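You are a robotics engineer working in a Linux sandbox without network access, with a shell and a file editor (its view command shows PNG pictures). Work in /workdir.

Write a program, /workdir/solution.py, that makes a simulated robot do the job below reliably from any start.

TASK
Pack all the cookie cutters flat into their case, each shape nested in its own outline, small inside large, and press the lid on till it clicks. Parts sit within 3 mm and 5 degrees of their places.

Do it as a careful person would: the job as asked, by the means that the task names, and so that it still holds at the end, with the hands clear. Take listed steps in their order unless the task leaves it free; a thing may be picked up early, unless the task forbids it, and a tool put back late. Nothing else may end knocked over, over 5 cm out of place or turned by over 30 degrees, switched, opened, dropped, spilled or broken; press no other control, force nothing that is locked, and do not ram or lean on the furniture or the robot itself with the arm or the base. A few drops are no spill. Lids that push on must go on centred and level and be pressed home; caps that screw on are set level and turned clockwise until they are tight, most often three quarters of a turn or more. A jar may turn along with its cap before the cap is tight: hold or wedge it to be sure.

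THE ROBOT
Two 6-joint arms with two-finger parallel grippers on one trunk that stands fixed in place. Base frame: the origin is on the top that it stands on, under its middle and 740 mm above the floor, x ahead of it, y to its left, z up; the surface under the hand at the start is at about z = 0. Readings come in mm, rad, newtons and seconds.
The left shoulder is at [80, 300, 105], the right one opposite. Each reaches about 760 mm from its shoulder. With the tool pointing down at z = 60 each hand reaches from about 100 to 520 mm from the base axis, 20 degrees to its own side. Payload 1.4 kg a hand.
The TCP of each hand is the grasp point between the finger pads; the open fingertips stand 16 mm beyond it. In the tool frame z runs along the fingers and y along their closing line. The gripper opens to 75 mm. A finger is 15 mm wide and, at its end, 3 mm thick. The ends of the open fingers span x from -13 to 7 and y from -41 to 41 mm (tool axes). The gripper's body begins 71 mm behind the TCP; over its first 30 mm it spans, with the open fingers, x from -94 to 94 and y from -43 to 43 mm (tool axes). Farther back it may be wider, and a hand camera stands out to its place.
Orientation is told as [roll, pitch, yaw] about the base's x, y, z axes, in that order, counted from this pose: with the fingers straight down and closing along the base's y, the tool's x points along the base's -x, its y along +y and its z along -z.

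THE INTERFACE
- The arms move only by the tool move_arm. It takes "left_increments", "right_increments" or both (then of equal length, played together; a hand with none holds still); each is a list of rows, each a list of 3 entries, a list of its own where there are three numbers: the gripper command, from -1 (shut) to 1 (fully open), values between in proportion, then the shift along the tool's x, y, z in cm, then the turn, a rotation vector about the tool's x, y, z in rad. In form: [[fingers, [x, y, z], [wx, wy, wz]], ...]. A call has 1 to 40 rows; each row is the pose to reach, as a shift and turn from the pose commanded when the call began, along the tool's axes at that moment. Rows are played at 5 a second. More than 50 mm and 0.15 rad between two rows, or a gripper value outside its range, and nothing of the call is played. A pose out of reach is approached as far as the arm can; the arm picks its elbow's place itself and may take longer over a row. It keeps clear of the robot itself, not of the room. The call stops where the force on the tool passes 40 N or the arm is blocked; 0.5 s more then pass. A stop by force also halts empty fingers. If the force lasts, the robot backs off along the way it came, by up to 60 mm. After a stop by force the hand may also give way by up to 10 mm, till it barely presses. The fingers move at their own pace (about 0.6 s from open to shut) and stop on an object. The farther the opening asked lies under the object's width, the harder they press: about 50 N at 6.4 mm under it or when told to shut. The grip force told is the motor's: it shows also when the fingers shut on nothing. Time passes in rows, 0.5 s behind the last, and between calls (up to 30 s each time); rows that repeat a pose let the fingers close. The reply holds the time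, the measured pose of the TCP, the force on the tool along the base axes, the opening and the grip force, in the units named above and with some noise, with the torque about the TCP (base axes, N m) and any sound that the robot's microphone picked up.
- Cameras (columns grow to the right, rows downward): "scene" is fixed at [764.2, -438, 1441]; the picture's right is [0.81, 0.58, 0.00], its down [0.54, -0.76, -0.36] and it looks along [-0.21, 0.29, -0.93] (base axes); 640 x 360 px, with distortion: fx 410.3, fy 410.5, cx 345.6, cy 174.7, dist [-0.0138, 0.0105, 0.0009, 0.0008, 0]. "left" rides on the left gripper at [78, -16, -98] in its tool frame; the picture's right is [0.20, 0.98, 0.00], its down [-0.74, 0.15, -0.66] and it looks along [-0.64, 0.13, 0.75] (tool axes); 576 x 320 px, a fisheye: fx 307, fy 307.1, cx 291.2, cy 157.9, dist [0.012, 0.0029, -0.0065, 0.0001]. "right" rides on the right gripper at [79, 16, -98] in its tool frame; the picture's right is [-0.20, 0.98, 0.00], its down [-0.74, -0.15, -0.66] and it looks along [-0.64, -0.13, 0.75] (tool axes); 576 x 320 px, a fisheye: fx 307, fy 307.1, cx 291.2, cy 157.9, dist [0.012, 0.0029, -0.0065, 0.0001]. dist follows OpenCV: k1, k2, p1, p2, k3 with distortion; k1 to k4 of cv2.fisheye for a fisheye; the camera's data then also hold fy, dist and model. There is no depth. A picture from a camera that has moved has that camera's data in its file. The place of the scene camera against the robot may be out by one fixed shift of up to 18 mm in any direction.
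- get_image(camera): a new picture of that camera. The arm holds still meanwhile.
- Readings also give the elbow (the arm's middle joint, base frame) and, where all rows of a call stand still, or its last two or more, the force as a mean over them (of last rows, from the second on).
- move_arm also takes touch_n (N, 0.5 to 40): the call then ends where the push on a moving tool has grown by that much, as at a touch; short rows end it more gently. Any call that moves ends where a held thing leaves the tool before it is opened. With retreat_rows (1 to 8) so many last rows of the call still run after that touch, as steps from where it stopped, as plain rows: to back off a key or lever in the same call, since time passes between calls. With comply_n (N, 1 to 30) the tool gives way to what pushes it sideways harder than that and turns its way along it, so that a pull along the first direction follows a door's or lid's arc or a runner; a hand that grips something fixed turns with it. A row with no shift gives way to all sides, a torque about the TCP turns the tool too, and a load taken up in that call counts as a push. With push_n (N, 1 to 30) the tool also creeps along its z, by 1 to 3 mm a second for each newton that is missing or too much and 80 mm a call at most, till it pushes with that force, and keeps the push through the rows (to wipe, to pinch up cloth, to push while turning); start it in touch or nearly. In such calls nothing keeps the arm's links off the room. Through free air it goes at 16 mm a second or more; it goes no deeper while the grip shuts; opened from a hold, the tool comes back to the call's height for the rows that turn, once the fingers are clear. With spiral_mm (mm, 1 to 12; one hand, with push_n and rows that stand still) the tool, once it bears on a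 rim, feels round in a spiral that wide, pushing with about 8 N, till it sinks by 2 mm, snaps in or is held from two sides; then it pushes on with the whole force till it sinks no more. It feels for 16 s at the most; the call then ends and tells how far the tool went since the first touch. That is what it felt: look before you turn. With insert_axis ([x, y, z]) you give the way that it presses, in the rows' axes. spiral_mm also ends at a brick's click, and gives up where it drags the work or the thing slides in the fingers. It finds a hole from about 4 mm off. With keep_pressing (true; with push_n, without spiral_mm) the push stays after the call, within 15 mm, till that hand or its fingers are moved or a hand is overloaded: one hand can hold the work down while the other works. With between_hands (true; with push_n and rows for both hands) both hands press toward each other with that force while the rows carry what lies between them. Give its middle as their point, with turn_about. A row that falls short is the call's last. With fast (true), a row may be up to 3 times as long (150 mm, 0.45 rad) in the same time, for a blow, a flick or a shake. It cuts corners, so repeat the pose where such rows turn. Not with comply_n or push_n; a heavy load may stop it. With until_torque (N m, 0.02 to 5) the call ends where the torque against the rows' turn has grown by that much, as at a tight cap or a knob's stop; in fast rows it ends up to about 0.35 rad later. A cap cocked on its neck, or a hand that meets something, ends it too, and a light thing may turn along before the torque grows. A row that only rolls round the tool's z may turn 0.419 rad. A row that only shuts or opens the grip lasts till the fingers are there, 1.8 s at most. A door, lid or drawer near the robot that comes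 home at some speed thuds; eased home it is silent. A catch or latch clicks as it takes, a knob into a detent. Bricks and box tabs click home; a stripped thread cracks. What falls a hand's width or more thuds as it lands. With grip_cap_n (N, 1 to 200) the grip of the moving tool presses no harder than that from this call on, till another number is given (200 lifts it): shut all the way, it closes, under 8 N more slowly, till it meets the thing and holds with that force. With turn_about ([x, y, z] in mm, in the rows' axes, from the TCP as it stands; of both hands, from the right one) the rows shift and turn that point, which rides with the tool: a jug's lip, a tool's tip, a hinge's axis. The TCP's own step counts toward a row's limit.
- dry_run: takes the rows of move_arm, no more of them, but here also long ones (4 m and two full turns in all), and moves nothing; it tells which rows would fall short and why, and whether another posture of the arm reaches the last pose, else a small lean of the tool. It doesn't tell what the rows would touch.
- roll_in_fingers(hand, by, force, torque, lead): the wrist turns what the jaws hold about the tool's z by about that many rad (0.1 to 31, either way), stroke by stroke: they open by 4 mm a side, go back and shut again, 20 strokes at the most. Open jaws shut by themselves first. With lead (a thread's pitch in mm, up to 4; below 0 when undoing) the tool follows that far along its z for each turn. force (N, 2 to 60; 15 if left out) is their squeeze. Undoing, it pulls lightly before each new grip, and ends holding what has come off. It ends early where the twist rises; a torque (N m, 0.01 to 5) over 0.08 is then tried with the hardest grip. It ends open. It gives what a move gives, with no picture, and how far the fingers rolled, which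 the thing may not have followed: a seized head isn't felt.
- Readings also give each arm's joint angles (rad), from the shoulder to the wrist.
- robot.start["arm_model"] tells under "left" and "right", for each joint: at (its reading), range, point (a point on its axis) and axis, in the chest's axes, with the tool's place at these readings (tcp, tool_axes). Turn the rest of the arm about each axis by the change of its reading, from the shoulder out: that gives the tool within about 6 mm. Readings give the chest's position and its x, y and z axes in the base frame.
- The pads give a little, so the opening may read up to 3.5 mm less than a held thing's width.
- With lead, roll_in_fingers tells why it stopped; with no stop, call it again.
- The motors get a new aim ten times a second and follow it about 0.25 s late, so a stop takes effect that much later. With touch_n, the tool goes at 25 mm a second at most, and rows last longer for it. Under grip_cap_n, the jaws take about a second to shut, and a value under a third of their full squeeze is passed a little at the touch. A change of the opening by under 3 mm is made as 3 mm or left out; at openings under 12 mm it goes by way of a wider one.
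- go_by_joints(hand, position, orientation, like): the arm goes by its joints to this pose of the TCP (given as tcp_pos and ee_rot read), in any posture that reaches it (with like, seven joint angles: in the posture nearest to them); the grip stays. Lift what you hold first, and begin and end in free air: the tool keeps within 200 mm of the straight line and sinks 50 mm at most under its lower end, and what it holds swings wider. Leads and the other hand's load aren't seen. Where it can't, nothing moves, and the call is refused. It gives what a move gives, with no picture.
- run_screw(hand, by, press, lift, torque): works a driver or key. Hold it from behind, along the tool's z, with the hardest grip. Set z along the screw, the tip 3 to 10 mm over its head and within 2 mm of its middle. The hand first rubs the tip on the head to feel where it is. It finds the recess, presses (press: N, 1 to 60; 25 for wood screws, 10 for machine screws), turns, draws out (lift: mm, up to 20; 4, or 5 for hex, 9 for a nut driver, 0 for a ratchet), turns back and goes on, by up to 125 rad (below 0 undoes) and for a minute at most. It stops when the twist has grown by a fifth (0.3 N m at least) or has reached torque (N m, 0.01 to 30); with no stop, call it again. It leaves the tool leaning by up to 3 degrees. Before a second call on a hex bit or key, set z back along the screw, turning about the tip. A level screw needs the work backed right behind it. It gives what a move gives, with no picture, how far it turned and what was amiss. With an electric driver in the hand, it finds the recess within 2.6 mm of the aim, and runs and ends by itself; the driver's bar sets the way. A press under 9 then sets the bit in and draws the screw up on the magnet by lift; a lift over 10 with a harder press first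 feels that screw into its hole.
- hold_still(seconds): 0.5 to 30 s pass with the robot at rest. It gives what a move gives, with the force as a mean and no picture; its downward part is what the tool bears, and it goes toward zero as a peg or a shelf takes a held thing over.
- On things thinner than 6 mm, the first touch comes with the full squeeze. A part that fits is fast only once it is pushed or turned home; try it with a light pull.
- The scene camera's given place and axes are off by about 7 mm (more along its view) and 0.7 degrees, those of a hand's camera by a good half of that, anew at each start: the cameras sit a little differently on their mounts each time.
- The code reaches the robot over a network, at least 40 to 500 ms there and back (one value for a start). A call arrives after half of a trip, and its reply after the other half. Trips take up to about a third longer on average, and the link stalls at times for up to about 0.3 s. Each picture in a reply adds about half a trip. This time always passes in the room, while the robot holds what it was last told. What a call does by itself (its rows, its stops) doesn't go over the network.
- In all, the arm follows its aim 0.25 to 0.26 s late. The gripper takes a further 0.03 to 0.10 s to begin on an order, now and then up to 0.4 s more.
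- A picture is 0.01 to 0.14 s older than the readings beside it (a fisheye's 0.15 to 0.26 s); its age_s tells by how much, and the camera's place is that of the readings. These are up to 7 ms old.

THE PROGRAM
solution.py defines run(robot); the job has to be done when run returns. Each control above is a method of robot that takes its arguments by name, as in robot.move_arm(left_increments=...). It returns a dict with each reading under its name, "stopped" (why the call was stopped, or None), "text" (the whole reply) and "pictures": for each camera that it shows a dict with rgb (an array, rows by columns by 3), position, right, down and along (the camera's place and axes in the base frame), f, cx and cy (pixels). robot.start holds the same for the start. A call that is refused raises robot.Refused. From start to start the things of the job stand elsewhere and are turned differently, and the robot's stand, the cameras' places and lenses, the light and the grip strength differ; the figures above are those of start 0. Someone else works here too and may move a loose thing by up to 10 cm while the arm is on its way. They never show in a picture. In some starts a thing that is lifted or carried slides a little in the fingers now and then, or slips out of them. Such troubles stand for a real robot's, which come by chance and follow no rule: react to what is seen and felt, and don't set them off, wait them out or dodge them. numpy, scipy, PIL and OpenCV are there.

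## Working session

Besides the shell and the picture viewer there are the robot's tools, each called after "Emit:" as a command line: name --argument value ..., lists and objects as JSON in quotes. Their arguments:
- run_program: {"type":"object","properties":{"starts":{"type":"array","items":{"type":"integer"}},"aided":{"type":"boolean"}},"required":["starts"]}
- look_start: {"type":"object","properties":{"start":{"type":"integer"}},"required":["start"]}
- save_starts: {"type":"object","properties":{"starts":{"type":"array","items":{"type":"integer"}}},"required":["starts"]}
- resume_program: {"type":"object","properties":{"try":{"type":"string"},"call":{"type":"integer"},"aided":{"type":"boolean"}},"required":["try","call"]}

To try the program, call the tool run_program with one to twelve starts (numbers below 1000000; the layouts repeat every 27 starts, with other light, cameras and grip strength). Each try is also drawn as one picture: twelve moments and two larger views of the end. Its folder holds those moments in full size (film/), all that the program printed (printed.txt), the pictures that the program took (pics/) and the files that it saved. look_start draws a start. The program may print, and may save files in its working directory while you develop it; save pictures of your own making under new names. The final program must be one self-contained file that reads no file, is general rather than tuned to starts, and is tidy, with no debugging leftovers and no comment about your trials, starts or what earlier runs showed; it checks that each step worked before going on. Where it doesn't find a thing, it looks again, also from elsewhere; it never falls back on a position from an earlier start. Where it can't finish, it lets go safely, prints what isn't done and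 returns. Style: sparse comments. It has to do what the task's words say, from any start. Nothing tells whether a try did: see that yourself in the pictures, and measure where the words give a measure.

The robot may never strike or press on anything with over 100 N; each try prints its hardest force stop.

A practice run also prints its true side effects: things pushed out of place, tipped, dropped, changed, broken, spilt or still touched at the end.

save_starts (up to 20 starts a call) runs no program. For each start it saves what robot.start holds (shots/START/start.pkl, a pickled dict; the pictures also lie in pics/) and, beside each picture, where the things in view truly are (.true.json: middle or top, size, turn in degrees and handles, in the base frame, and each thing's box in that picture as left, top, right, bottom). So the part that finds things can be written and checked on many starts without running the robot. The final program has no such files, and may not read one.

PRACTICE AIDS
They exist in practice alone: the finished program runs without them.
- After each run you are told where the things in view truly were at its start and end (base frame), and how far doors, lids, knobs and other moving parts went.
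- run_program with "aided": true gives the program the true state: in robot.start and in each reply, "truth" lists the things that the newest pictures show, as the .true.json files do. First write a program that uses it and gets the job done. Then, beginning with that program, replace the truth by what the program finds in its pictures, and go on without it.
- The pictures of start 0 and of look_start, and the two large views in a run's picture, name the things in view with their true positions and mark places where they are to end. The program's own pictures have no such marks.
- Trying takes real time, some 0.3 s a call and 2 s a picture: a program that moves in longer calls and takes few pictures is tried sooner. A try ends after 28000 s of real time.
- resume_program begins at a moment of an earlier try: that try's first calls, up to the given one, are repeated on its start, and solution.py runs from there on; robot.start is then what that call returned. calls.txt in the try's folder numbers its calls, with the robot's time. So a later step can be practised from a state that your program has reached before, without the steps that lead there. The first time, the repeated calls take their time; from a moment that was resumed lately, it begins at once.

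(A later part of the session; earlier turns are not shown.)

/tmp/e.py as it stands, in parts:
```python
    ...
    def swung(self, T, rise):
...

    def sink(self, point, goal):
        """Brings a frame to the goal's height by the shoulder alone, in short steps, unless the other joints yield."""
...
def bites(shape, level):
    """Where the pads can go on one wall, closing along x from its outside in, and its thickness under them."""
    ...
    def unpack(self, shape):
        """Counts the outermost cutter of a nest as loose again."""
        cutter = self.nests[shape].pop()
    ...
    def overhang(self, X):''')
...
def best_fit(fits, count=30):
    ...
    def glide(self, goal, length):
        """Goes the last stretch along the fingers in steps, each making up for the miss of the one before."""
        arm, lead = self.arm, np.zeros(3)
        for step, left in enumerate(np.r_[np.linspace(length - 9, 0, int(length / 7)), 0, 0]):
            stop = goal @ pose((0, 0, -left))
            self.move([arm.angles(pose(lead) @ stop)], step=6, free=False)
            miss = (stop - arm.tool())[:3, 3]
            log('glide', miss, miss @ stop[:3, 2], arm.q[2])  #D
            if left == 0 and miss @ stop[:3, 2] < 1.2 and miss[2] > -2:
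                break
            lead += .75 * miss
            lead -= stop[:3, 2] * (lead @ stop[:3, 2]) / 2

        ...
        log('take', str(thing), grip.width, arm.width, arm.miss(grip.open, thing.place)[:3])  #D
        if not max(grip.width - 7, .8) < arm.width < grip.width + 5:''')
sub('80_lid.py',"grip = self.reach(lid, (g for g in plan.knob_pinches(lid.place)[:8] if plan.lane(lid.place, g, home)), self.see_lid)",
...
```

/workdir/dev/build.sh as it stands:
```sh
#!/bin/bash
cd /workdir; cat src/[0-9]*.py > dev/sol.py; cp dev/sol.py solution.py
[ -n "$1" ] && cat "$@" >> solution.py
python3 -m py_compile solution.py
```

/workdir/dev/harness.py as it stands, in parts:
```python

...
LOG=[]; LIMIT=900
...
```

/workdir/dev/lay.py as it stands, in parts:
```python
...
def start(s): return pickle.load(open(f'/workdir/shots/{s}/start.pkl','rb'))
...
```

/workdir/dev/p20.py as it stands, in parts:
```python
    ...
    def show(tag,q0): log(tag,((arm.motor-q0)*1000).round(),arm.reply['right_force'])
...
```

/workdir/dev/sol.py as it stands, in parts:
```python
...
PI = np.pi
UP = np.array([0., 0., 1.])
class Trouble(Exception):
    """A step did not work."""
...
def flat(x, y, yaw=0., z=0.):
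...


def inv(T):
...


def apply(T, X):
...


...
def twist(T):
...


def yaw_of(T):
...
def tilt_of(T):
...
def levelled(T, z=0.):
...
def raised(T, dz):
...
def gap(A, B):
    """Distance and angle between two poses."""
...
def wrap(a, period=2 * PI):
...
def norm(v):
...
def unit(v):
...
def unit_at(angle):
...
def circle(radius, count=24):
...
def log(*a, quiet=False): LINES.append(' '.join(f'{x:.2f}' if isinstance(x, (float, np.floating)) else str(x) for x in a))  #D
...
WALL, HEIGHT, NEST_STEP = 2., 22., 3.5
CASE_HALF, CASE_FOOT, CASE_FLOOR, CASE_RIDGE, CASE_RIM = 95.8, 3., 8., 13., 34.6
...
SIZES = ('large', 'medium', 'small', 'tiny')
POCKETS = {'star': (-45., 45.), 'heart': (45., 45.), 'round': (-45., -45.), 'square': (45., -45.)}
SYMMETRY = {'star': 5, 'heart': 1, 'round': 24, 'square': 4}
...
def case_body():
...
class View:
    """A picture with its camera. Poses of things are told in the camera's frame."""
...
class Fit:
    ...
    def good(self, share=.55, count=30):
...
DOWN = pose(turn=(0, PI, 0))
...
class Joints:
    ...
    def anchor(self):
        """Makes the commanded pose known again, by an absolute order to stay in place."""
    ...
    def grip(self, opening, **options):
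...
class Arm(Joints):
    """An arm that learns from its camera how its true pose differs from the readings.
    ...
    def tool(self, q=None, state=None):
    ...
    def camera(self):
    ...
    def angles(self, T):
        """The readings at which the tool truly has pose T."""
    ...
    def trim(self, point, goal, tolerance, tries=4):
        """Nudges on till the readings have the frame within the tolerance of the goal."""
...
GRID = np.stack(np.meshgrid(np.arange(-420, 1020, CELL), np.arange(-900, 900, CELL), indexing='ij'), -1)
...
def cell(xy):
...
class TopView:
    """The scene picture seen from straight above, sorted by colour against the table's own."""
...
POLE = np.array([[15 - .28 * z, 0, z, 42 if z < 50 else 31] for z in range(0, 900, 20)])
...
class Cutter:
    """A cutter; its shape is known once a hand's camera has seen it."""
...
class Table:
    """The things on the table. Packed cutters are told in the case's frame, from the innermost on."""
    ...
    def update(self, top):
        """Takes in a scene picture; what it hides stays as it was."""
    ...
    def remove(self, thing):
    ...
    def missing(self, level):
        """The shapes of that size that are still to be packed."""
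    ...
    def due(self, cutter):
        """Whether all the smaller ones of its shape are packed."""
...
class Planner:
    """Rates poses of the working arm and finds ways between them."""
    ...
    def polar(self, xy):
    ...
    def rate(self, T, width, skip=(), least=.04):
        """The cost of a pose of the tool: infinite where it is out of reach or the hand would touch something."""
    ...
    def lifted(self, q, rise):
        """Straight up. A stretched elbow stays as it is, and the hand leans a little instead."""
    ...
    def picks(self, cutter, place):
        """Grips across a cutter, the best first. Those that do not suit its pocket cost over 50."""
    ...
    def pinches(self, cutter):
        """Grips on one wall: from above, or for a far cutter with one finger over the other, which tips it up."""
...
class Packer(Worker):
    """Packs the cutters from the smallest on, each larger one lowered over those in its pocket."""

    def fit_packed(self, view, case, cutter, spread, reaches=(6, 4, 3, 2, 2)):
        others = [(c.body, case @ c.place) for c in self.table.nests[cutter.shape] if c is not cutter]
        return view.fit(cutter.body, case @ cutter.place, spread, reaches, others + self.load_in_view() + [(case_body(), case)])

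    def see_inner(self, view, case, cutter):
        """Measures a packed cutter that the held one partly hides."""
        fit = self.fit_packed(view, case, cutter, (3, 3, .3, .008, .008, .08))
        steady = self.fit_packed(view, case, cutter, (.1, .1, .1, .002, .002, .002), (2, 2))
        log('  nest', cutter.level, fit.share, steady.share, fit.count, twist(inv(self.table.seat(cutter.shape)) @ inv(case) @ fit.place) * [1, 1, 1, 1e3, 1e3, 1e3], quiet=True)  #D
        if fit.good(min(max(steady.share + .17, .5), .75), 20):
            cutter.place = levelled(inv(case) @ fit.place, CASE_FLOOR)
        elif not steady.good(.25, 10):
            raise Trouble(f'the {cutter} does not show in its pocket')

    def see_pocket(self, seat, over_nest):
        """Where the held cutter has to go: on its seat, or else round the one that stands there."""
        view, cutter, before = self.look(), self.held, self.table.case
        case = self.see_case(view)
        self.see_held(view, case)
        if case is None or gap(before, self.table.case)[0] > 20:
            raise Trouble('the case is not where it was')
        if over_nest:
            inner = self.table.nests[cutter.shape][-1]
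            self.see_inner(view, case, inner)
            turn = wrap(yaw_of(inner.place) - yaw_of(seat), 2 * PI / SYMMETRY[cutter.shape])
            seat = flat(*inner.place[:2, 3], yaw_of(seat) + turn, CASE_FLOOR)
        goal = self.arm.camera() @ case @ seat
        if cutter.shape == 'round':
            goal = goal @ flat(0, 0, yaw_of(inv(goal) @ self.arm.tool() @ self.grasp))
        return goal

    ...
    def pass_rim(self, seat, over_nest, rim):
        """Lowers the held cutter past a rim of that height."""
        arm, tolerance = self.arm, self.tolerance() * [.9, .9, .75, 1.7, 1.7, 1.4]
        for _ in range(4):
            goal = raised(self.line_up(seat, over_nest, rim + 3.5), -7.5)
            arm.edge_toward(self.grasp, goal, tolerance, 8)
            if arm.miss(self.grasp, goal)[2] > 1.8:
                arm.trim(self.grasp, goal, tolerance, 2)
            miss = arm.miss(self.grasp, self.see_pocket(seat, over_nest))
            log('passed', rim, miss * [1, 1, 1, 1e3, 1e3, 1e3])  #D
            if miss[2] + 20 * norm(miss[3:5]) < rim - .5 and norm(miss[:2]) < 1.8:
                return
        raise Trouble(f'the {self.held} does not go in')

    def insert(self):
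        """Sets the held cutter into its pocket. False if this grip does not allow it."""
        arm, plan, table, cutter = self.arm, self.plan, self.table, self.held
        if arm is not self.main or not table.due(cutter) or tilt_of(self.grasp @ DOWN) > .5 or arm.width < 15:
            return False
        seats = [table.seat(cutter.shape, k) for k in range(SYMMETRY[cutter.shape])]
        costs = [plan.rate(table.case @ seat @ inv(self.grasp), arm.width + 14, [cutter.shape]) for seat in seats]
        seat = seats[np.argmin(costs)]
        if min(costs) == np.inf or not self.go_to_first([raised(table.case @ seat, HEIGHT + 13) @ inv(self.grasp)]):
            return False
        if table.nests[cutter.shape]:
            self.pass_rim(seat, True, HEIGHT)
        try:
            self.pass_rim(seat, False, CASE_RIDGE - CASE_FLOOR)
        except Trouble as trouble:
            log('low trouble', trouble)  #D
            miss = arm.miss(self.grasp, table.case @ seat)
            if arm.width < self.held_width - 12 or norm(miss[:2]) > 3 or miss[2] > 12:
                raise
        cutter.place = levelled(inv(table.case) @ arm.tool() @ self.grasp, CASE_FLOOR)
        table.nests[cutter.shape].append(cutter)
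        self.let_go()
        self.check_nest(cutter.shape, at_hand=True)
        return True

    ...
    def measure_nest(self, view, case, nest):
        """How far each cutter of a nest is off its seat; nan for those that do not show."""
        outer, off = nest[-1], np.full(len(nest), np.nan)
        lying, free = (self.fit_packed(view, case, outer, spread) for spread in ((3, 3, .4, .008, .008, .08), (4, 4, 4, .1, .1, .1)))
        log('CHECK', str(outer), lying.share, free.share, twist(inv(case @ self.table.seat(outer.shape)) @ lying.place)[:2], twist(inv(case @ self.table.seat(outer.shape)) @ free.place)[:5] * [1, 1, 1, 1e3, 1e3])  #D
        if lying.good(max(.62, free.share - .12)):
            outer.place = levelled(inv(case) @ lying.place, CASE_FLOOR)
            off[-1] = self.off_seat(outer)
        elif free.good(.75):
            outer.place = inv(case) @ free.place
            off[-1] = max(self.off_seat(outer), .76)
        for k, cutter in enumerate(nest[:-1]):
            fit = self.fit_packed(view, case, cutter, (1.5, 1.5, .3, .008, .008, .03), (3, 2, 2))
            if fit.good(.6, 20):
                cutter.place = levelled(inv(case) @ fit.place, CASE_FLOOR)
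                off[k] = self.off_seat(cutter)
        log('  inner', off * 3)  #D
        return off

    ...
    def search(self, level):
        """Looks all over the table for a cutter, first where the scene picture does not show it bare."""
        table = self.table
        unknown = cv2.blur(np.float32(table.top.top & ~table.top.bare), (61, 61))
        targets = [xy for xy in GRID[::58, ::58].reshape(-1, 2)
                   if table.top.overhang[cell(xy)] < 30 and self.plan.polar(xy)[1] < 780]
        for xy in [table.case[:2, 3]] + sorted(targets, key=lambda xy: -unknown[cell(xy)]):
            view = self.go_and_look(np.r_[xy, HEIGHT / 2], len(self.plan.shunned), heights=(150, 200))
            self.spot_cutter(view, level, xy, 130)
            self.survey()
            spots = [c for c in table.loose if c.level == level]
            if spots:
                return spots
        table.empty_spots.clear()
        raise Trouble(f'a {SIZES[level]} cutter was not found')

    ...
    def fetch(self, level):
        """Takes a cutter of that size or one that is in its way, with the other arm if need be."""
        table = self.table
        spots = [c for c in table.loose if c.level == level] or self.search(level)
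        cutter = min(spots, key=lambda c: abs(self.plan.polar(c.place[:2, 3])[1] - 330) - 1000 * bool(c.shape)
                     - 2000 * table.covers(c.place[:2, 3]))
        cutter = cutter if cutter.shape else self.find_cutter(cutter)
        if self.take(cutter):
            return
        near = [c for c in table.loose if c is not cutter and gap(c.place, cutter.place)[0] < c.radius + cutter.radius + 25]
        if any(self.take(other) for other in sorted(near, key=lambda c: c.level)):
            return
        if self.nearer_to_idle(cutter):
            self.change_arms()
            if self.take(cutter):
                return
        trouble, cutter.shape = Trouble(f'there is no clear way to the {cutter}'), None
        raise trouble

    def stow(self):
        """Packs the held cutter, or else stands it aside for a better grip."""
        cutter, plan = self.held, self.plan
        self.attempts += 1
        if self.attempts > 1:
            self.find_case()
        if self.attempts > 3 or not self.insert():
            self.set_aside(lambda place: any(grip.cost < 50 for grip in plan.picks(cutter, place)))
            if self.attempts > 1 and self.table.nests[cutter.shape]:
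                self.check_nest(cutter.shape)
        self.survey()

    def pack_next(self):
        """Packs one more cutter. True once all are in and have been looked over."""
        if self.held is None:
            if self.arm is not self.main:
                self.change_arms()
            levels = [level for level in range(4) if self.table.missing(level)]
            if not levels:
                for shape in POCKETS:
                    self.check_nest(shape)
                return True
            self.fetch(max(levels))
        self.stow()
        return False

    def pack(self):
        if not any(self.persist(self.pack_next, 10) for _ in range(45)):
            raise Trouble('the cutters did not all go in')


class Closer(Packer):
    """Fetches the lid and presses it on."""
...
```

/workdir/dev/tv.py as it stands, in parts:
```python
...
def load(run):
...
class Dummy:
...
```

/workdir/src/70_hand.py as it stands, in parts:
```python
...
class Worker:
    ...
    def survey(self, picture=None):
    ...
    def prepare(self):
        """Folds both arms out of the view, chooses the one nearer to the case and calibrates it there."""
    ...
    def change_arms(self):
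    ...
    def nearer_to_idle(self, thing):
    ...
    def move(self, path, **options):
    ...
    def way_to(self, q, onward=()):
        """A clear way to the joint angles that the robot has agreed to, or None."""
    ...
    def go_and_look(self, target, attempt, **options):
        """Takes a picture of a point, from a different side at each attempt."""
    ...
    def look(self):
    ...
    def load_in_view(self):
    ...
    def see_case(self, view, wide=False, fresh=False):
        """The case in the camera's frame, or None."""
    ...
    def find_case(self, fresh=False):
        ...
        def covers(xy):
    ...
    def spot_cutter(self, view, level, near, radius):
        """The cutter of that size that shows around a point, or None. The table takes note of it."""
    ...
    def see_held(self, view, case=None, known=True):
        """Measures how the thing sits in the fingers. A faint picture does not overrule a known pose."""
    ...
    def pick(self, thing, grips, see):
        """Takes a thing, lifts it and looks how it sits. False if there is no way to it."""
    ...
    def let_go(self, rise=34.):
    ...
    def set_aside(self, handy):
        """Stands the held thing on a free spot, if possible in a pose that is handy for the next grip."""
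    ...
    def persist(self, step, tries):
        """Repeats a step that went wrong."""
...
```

```bash
cd /workdir/dev && PYTHONPATH=. python3 /tmp/e.py && sed -i 's/for step, left in enumerate(np.r_\[np.linspace(length - 9, 0, int(length \/ 7)), 0, 0\]):/for left in np.r_[np.linspace(length - 9, 0, int(length \/ 7)), 0, 0]:/; s/if not max(grip.width - 7, .8) < arm.width < grip.width + 5:/if not -7 < arm.width - grip.width < 5:/' ../src/70_hand.py && cat > ../src/75_pack.py <<'E'
class Packer(Worker):
    """Packs the cutters from the smallest on, each larger one lowered over those in its pocket."""

    def __init__(self, robot):
        super().__init__(robot)
        self.redone = dict.fromkeys(POCKETS, 0)

    def fit_packed(self, view, case, cutter, spread, reaches=(6, 4, 3, 2, 2), shift=np.eye(4)):
        others = [(c.body, case @ c.place) for c in self.table.nests[cutter.shape] if c is not cutter]
        others += self.load_in_view() + [(case_body(), case)]
        return view.fit(cutter.body, case @ cutter.place @ shift, spread, reaches, others)

    def seek_packed(self, view, case, cutter):
        """Fits a cutter that lies flat in its pocket, but may have been pushed."""
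        spread = (3, 3, .3, .008, .008, .08)
        fit = self.fit_packed(view, case, cutter, spread)
        shifts = [flat(*xy) for xy in np.r_[circle(4, 6), circle(8, 10)]] + [flat(0, 0, .2), flat(0, 0, -.2)]
        if not fit.good(.72):
            fit = best_fit([fit] + [self.fit_packed(view, case, cutter, spread, shift=T) for T in shifts], 20)
        return fit

    def see_inner(self, view, case, cutter):
        """Measures a packed cutter that the held one partly hides, the more so the lower it is."""
        high = (inv(case) @ self.sight)[2, 3] > CASE_FLOOR + HEIGHT + 9
        fit = self.seek_packed(view, case, cutter) if high else self.fit_packed(view, case, cutter, (2, 2, .3, .008, .008, .05))
        steady = self.fit_packed(view, case, cutter, (.1, .1, .1, .002, .002, .002), (2, 2))
        log('  nest', cutter.level, high, fit.share, steady.share, fit.count, twist(inv(self.table.seat(cutter.shape)) @ inv(case) @ fit.place) * [1, 1, 1, 1e3, 1e3, 1e3], quiet=True)  #D
        if fit.good(min(max(steady.share + .17, .5), .75), 20):
            cutter.place = levelled(inv(case) @ fit.place, CASE_FLOOR)
        elif high and not steady.good(.3, 10):
            raise Trouble(f'the {cutter} does not show in its pocket')

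    def see_pocket(self, seat, over_nest):
        """Where the held cutter has to go: on its seat, or else round the one that stands there."""
        view, cutter, before = self.look(), self.held, self.table.case
        case = self.see_case(view)
        self.see_held(view, case)
        if case is None or gap(before, self.table.case)[0] > 20:
            raise Trouble('the case is not where it was')
        if over_nest:
            inner = self.table.nests[cutter.shape][-1]
            self.see_inner(view, case, inner)
            turn = wrap(yaw_of(inner.place) - yaw_of(seat), 2 * PI / SYMMETRY[cutter.shape])
            seat = flat(*inner.place[:2, 3], yaw_of(seat) + turn, CASE_FLOOR)
        goal = self.arm.camera() @ case @ seat
        if cutter.shape == 'round':
            goal = goal @ flat(0, 0, yaw_of(inv(goal) @ self.arm.tool() @ self.grasp))
        return goal

    def line_up(self, seat, over_nest, height):
        """Holds the cutter a little above a height, such that the shoulder alone lowers it onto its goal there."""
        arm, cutter = self.arm, self.held
        tolerance = np.array([.55, .55, 2.2, .035, .035, 1 if cutter.shape == 'round' else .022])
        threaded = bool(self.table.nests[cutter.shape]) and not over_nest
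        for attempt in range(9):
            goal = raised(self.see_pocket(seat, over_nest), height)
            rise = arm.miss(self.grasp, goal)[2]
            stop = arm.swung(goal, np.clip(rise, 4.5, 6))
            miss = arm.miss(self.grasp, stop)
            log('line up', height, rise, miss * [1, 1, 1, 1e3, 1e3, 1e3], norm(miss / tolerance))  #D
            if norm(miss / tolerance / [1, 1, 1.5, 2, 2, 1]) < 1.15 + .15 * attempt:
                return goal
            if self.plan.rate(goal @ inv(self.grasp), arm.width, [cutter.shape], 0) == np.inf:
                raise Trouble(f'the {cutter} sits too badly in the fingers')
            if rise < 2.5:
                arm.sink(self.grasp, stop)
            if attempt % 3 == 2:
                arm.anchor()
            if not threaded and (norm(miss[:2]) > 5 or miss[2] > 8 or norm(miss[3:]) > .08):
                self.move([arm.angles(raised(stop, 4) @ inv(self.grasp))], step=8)
            arm.trim(self.grasp, stop, tolerance, 4 + int(max(miss[2], 0) / 6))
        raise Trouble(f'the {cutter} could not be lined up')

    def pass_rim(self, seat, over_nest, rim):
        """Lowers the held cutter past a rim of that height."""
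        arm = self.arm
        for _ in range(3):
            goal = self.line_up(seat, over_nest, rim - 1)
            arm.sink(self.grasp, raised(goal, -min(3.5, rim - 1.5)))
            miss = arm.miss(self.grasp, self.see_pocket(seat, over_nest))
            log('passed', rim, miss * [1, 1, 1, 1e3, 1e3, 1e3])  #D
            if miss[2] + 20 * norm(miss[3:5]) < max(rim - .3, 4) and norm(miss[:2]) < 2.5:
                return
            arm.sink(self.grasp, raised(goal, 5))
            if over_nest:
                self.move([arm.angles(raised(goal, 25) @ inv(self.grasp))], step=8)
        raise Trouble(f'the {self.held} does not go in')

    def centre_nest(self, seat):
        """Steers the held cutter past its seat, so that its wall pushes a stray one inside it to the middle."""
        cutter = self.held
        inner = max(self.table.nests[cutter.shape], key=lambda c: norm((c.place - seat)[:2, 3]))
        off = (inner.place - seat)[:2, 3]
        if norm(off) > 1.7:
            play = (NEST_STEP - WALL) * (inner.level - cutter.level)
            log('SHEPHERD', str(inner), off)  #D
            self.line_up(flat(*-unit(off) * (play - .7)) @ seat, False, CASE_RIDGE - CASE_FLOOR + 1)
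            inner.place = flat(*-off + .7 * unit(off)) @ inner.place

    def insert(self):
        """Sets the held cutter into its pocket. False if this grip does not allow it."""
        arm, plan, table, cutter = self.arm, self.plan, self.table, self.held
        if arm is not self.main or not table.due(cutter) or tilt_of(self.grasp @ DOWN) > .5 or arm.width < 15:
            return False
        seats = [table.seat(cutter.shape, k) for k in range(SYMMETRY[cutter.shape])]
        costs = [plan.rate_fine(table.case @ seat @ inv(self.grasp), arm.width + 14, [cutter.shape]) for seat in seats]
        for seat in (seats[k] for k in np.argsort(costs)[:8] if costs[k] < np.inf):
            goal = arm.angles(table.case @ seat @ inv(self.grasp))
            path = self.way_to(plan.lifted(goal, HEIGHT + 15), [goal])
            if path:
                break
            plan.shunned.append(self.goal)
        else:
            return False
        self.travel(path)
        if table.nests[cutter.shape]:
            self.pass_rim(seat, True, HEIGHT)
            self.centre_nest(seat)
        try:
            self.pass_rim(seat, False, CASE_RIDGE - CASE_FLOOR if cutter.level == 0 else 2.5)
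        except Trouble:
            miss = arm.miss(self.grasp, table.case @ seat)
            log('LOW trouble', miss)  #D
            if arm.width < self.held_width - 12 or norm(miss[:2]) > 3 or miss[2] > 12:
                raise
        cutter.place = levelled(inv(table.case) @ arm.tool() @ self.grasp, CASE_FLOOR)
        table.nests[cutter.shape].append(cutter)
        self.let_go()
        self.check_nest(cutter.shape, at_hand=True)
        return True

    def off_seat(self, cutter):
        """A packed cutter's distance from its seat in mm, and its turn or lean in degrees."""
        off = inv(self.table.seat(cutter.shape)) @ cutter.place
        turn = wrap(yaw_of(off), 2 * PI / SYMMETRY[cutter.shape]) * (cutter.shape != 'round')
        return norm(off[:3, 3]), np.degrees(max(abs(turn), tilt_of(off), abs(off[2, 3]) / 30))

    def measure_nest(self, view, case, nest):
        """How far each cutter of a nest is off its seat; nan for those that do not show."""
        outer, off = nest[-1], np.full((len(nest), 2), np.nan)
        lying, free = self.seek_packed(view, case, outer), self.fit_packed(view, case, outer, (4, 4, 4, .1, .1, .1))
        log('CHECK', str(outer), lying.share, free.share, twist(inv(case @ self.table.seat(outer.shape)) @ lying.place)[:2], twist(inv(case @ self.table.seat(outer.shape)) @ free.place)[:5] * [1, 1, 1, 1e3, 1e3])  #D
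        if lying.good(max(.62, free.share - .12)):
            outer.place = levelled(inv(case) @ lying.place, CASE_FLOOR)
            off[-1] = self.off_seat(outer)
        elif free.good(.75):
            outer.place = inv(case) @ free.place
            off[-1] = self.off_seat(outer)
        for k, cutter in reversed(list(enumerate(nest[:-1]))):
            fit = self.fit_packed(view, case, cutter, (1.5, 1.5, .3, .008, .008, .03), (4, 3, 2, 2))
            if fit.good(.6, 20):
                cutter.place = levelled(inv(case) @ fit.place, CASE_FLOOR)
                off[k] = self.off_seat(cutter)
        log('  inner', off.ravel())  #D
        return off

    def check_nest(self, shape, at_hand=False):
        """Looks at a nest, from more sides if in doubt, and marks a cutter that has to be set in anew."""
        table, nest, sights = self.table, self.table.nests[shape], []
        limit = np.minimum(np.array([2.3, 3.8]) * (1 + .1 * self.redone[shape]), (2.9, 4.8))
        if nest[-1].level > 0:  # the next larger cutter will centre this nest
            limit[0] = 4.5
        for attempt in range(-at_hand, 4):
            target = apply(table.case @ table.seat(shape), HEIGHT * UP)
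            view = self.go_and_look(target, attempt) if attempt >= 0 else self.look()
            case = self.see_case(view)
            if case is None:
                self.find_case()
                continue
            off = self.measure_nest(view, case, nest)
            if np.isfinite(off[-1]).all():
                sights.append(off)
                bad = np.ma.median(np.ma.masked_invalid(sights), axis=0).filled(0) > limit
                if not bad.any():
                    return
                if len(sights) == 3:
                    break
        self.redone[shape] += 1
        if not sights:
            cutter = table.unpack(shape)
            trouble, cutter.shape = Trouble(f'the {cutter} does not show in its pocket'), None
            raise trouble
        nest[np.argmax(bad[:, 1]) if bad[:, 1].any() else -1].faulty = True
        raise Trouble(f'the {nest[np.argmax(bad.any(1))]} is not on its seat')

    def find_cutter(self, spot):
        """Looks for the cutter that the table has at a spot. None if there is none."""
        near = spot.place[:2, 3]
        for attempt in range(3):
            view = self.go_and_look(np.r_[near, HEIGHT / 2], attempt)
            cutter = self.spot_cutter(view, spot.level, near, 40 + 40 * attempt)
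            if cutter:
                return cutter
        log('PHANTOM', str(spot), near)  #D
        self.table.remove(spot)
        self.table.empty_spots.append(spot)
        self.survey()
        return None

    def search(self, level):
        """Looks all over the table for a cutter, first where the scene picture does not show it bare."""
        table = self.table
        unknown = cv2.blur(np.float32(table.top.top & ~table.top.bare), (61, 61))
        targets = [xy for xy in GRID[::58, ::58].reshape(-1, 2)
                   if table.top.overhang[cell(xy)] < 30 and self.plan.polar(xy)[1] < 780]
        for xy in [table.case[:2, 3]] + sorted(targets, key=lambda xy: -unknown[cell(xy)]):
            view = self.go_and_look(np.r_[xy, HEIGHT / 2], len(self.plan.shunned), heights=(150, 200))
            self.spot_cutter(view, level, xy, 130)
            self.survey()
            spots = [c for c in table.loose if c.level == level]
            if spots:
                return spots
        table.empty_spots.clear()
        raise Trouble(f'a {SIZES[level]} cutter was not found')

    def take(self, spot):
        cutter, plan = spot if spot.shape else self.find_cutter(spot), self.plan
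        return cutter is not None and (self.pick(cutter, lambda: plan.picks(cutter, cutter.place), self.see_again)
                                       or self.pick(cutter, lambda: plan.pinches(cutter), self.see_again))

    def fetch(self, spot):
        """Takes a cutter or one that is in its way, with the other arm if need be."""
        cutter = spot if spot.shape else self.find_cutter(spot)
        if cutter is None or self.take(cutter):
            return
        near = [c for c in self.table.loose
                if c is not cutter and gap(c.place, cutter.place)[0] < c.radius + cutter.radius + 25]
        if any(self.take(other) for other in sorted(near, key=lambda c: c.level) if other in self.table.loose):
            return
        if self.nearer_to_idle(cutter):
            self.change_arms()
            if self.take(cutter):
                return
        trouble, cutter.shape = Trouble(f'there is no clear way to the {cutter}'), None
        raise trouble

    def next_cutter(self):
        """The cutter to take next: one that lies amiss in the case, else one of the smallest. None if all are in."""
        table = self.table
        strays = [c for c in table.loose if table.covers(c.place[:2, 3]) and table.missing(c.level)]
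        if strays:
            return max(strays, key=lambda c: c.place[2, 3])
        for shape, nest in table.nests.items():
            if any(cutter.faulty for cutter in nest):
                return table.unpack(shape)
        for level in (3, 2, 1, 0):
            if table.missing(level):
                spots = [c for c in table.loose if c.level == level] or self.search(level)
                return min(spots, key=lambda c: abs(self.plan.polar(c.place[:2, 3])[1] - 330) - 1000 * bool(c.shape))
        return None

    def stow(self):
        """Packs the held cutter, or else stands it aside for a better grip."""
        cutter, plan = self.held, self.plan
        self.attempts += 1
        if self.attempts > 1:
            self.find_case()
        if self.attempts > 2 or not self.insert():
            self.set_aside(lambda place: any(grip.cost < 50 for grip in plan.picks(cutter, place)))
            if self.attempts > 1 and self.table.nests[cutter.shape]:
                self.check_nest(cutter.shape)
        self.survey()

    def pack_next(self):
        """Packs one more cutter. True once all are in and have been looked over."""
        if self.held is None:
            if self.arm is not self.main:
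                self.change_arms()
            cutter = self.next_cutter()
            if cutter is None:
                for shape in POCKETS:
                    self.check_nest(shape)
                return True
            self.fetch(cutter)
        if self.held is not None:
            self.stow()
        return False

    def pack(self):
        if not any(self.persist(self.pack_next, 10) for _ in range(60)):
            raise Trouble('the cutters did not all go in')


E
cat > m3.py <<'E'
LIMIT=330
def dev_main(robot):
    P=Closer(robot); P.prepare(); print('calls',len(LOG))
    def far():
        return [c for c in P.table.loose if P.plan.polar(c.place[:2,3])[1]>675 and not P.nearer_to_idle(c) and not getattr(c,'done',0)]
    def step():
        if P.held is None:
            if not far(): return True
            P.fetch(max(far(),key=lambda c:P.plan.polar(c.place[:2,3])[1]))
        if P.held is not None:
            c=P.held; print('got',c,P.arm.width); P.set_aside(lambda place:True); c.done=1; P.survey()
    for k in range(5):
        if P.persist(step,4): break
E
./build.sh dev/harness.py dev/m3.py && cat > /tmp/t.py <<'E'
import sys; sys.path.insert(0,'/workdir/dev')
from tv import *
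import time
for sh in POCKETS:
    for l in range(3+(sh=='round')): print(sh,l,np.round([t for T,t in bites(sh,l)],1)[:16])
st=pickle.load(open('/workdir/shots/3/start.pkl','rb')); d=Dummy(st)
a,b=Arm(d,'right'),Arm(d,'left'); a.state[:]=0; t=Table(); t.update(TopView(View(st['pictures']['scene']),POLE)); t.loose=[]; t.lid=None; t.case=flat(300,0)
p=Planner(a,b,t)
for sh,l,r in (('round',0,700),('round',0,730),('round',0,755),('round',0,775),('round',2,745),('star',1,720),('star',1,755),('star',1,770),('heart',2,720),('square',0,720)):
    c=Cutter(l,flat(*(a.chain.base[:2]+r*unit_at(-.3)),.3),sh); t.loose=[c]; t0=time.time(); G=p.pinches(c)
    g=G[0] if G else None
    print(sh,l,r,len(G),round(time.time()-t0,1),g and (round(g.cost,1),round(tilt_of(inv(g.open)@DOWN),2),round(g.opening,1),round(g.width,1),'D',round(38-inv(g.shut)[2,3],1),a.angles(c.place@inv(g.open))))
E
python3 /tmp/t.py
```

```text
star 0 [4.5 4.5 4.5 4.5 4.5]
star 1 [4.4 4.4 4.4 4.4 4.4]
star 2 [4.4 4.4 4.4 4.4 4.4]
heart 0 [2.7 3.5 3.5 3.5 3.5 3.5 3.5 6.5 3.5 3.5 3.5 3.5 3.5 3.5 2.7 2. ]
heart 1 [3.1 4.4 4.4 4.4 4.4 4.4 4.4 6.5 4.4 4.4 4.4 4.4 4.4 4.4 3.1 2. ]
heart 2 [3.7 5.5 5.5 5.5 6.4 5.5 5.5 5.5 3.7 2.  2. ]
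round 0 [2.9 2.9 2.9 2.9 2.9 2.9 2.9 2.9 2.9 2.9 2.9 2.9 2.9 2.9 2.9 2.9]
round 1 [2.9 2.9 2.9 2.9 2.9 2.9 2.9 2.9 2.9 2.9 2.9 2.9 2.9 2.9 2.9 2.9]
round 2 [3.2 3.2 3.2 3.2 3.2 3.2 3.2 3.2 3.2 3.2 3.2 3.2 3.2 3.2 3.2 3.2]
round 3 [3.5 3.5 3.5 3.5 3.5 3.5 3.5 3.5 3.5 3.5 3.5 3.5 3.5 3.5 3.5 3.5]
square 0 [2. 2. 2. 2.]
square 1 [2. 2. 2. 2.]
square 2 [2. 2. 2. 2.]
round 0 700 30 0.3 (np.float64(8.1), np.float64(0.74), np.float64(17.1), np.float64(2.9), 'D', np.float64(9.5), array([-0.33,  1.06,  0.88,  0.47,  0.11,  1.69]))
round 0 730 30 0.2 (np.float64(8.6), np.float64(0.9), np.float64(21.1), np.float64(2.9), 'D', np.float64(9.5), array([-0.32,  1.11,  0.91,  0.23,  0.13,  1.67]))
round 0 755 30 0.2 (np.float64(9.9), np.float64(0.98), np.float64(22.7), np.float64(2.9), 'D', np.float64(8.7), array([-0.32,  1.21,  0.77,  0.19,  0.14,  1.66]))
round 0 775 30 0.1 (np.float64(12.5), np.float64(1.06), np.float64(23.4), np.float64(2.9), 'D', np.float64(7.3), array([-0.32,  1.31,  0.65,  0.13,  0.15,  1.65]))
round 2 745 30 0.2 (np.float64(9.9), np.float64(0.98), np.float64(22.9), np.float64(3.2), 'D', np.float64(8.5), array([-0.32,  1.19,  0.81,  0.16,  0.14,  1.66]))
star 1 720 30 0.0 (np.float64(9.1), np.float64(0.86), np.float64(22.3), np.float64(4.4), 'D', np.float64(9.5), array([-0.28,  1.17,  0.76,  0.39,  0.27,  1.81]))
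star 1 755 13 0.0 (np.float64(13.1), np.float64(1.02), np.float64(23.9), np.float64(4.4), 'D', np.float64(6.7), array([-0.27,  1.29,  0.65,  0.22,  0.31,  1.77]))
star 1 770 7 0.0 (np.float64(16.8), np.float64(1.1), np.float64(24.3), np.float64(4.4), 'D', np.float64(5.1), array([-0.27,  1.36,  0.58,  0.14,  0.33,  1.75]))
heart 2 720 30 0.1 (np.float64(9.2), np.float64(0.82), np.float64(22.8), np.float64(5.5), 'D', np.float64(9.5), array([-0.27,  1.16,  0.74,  0.47,  0.31,  1.88]))
square 0 720 15 0.0 (np.float64(10.3), np.float64(0.98), np.float64(22.2), np.float64(2.0), 'D', np.float64(9.5), array([-0.41,  1.13,  0.91,  0.26, -0.57, -2.01]))
```

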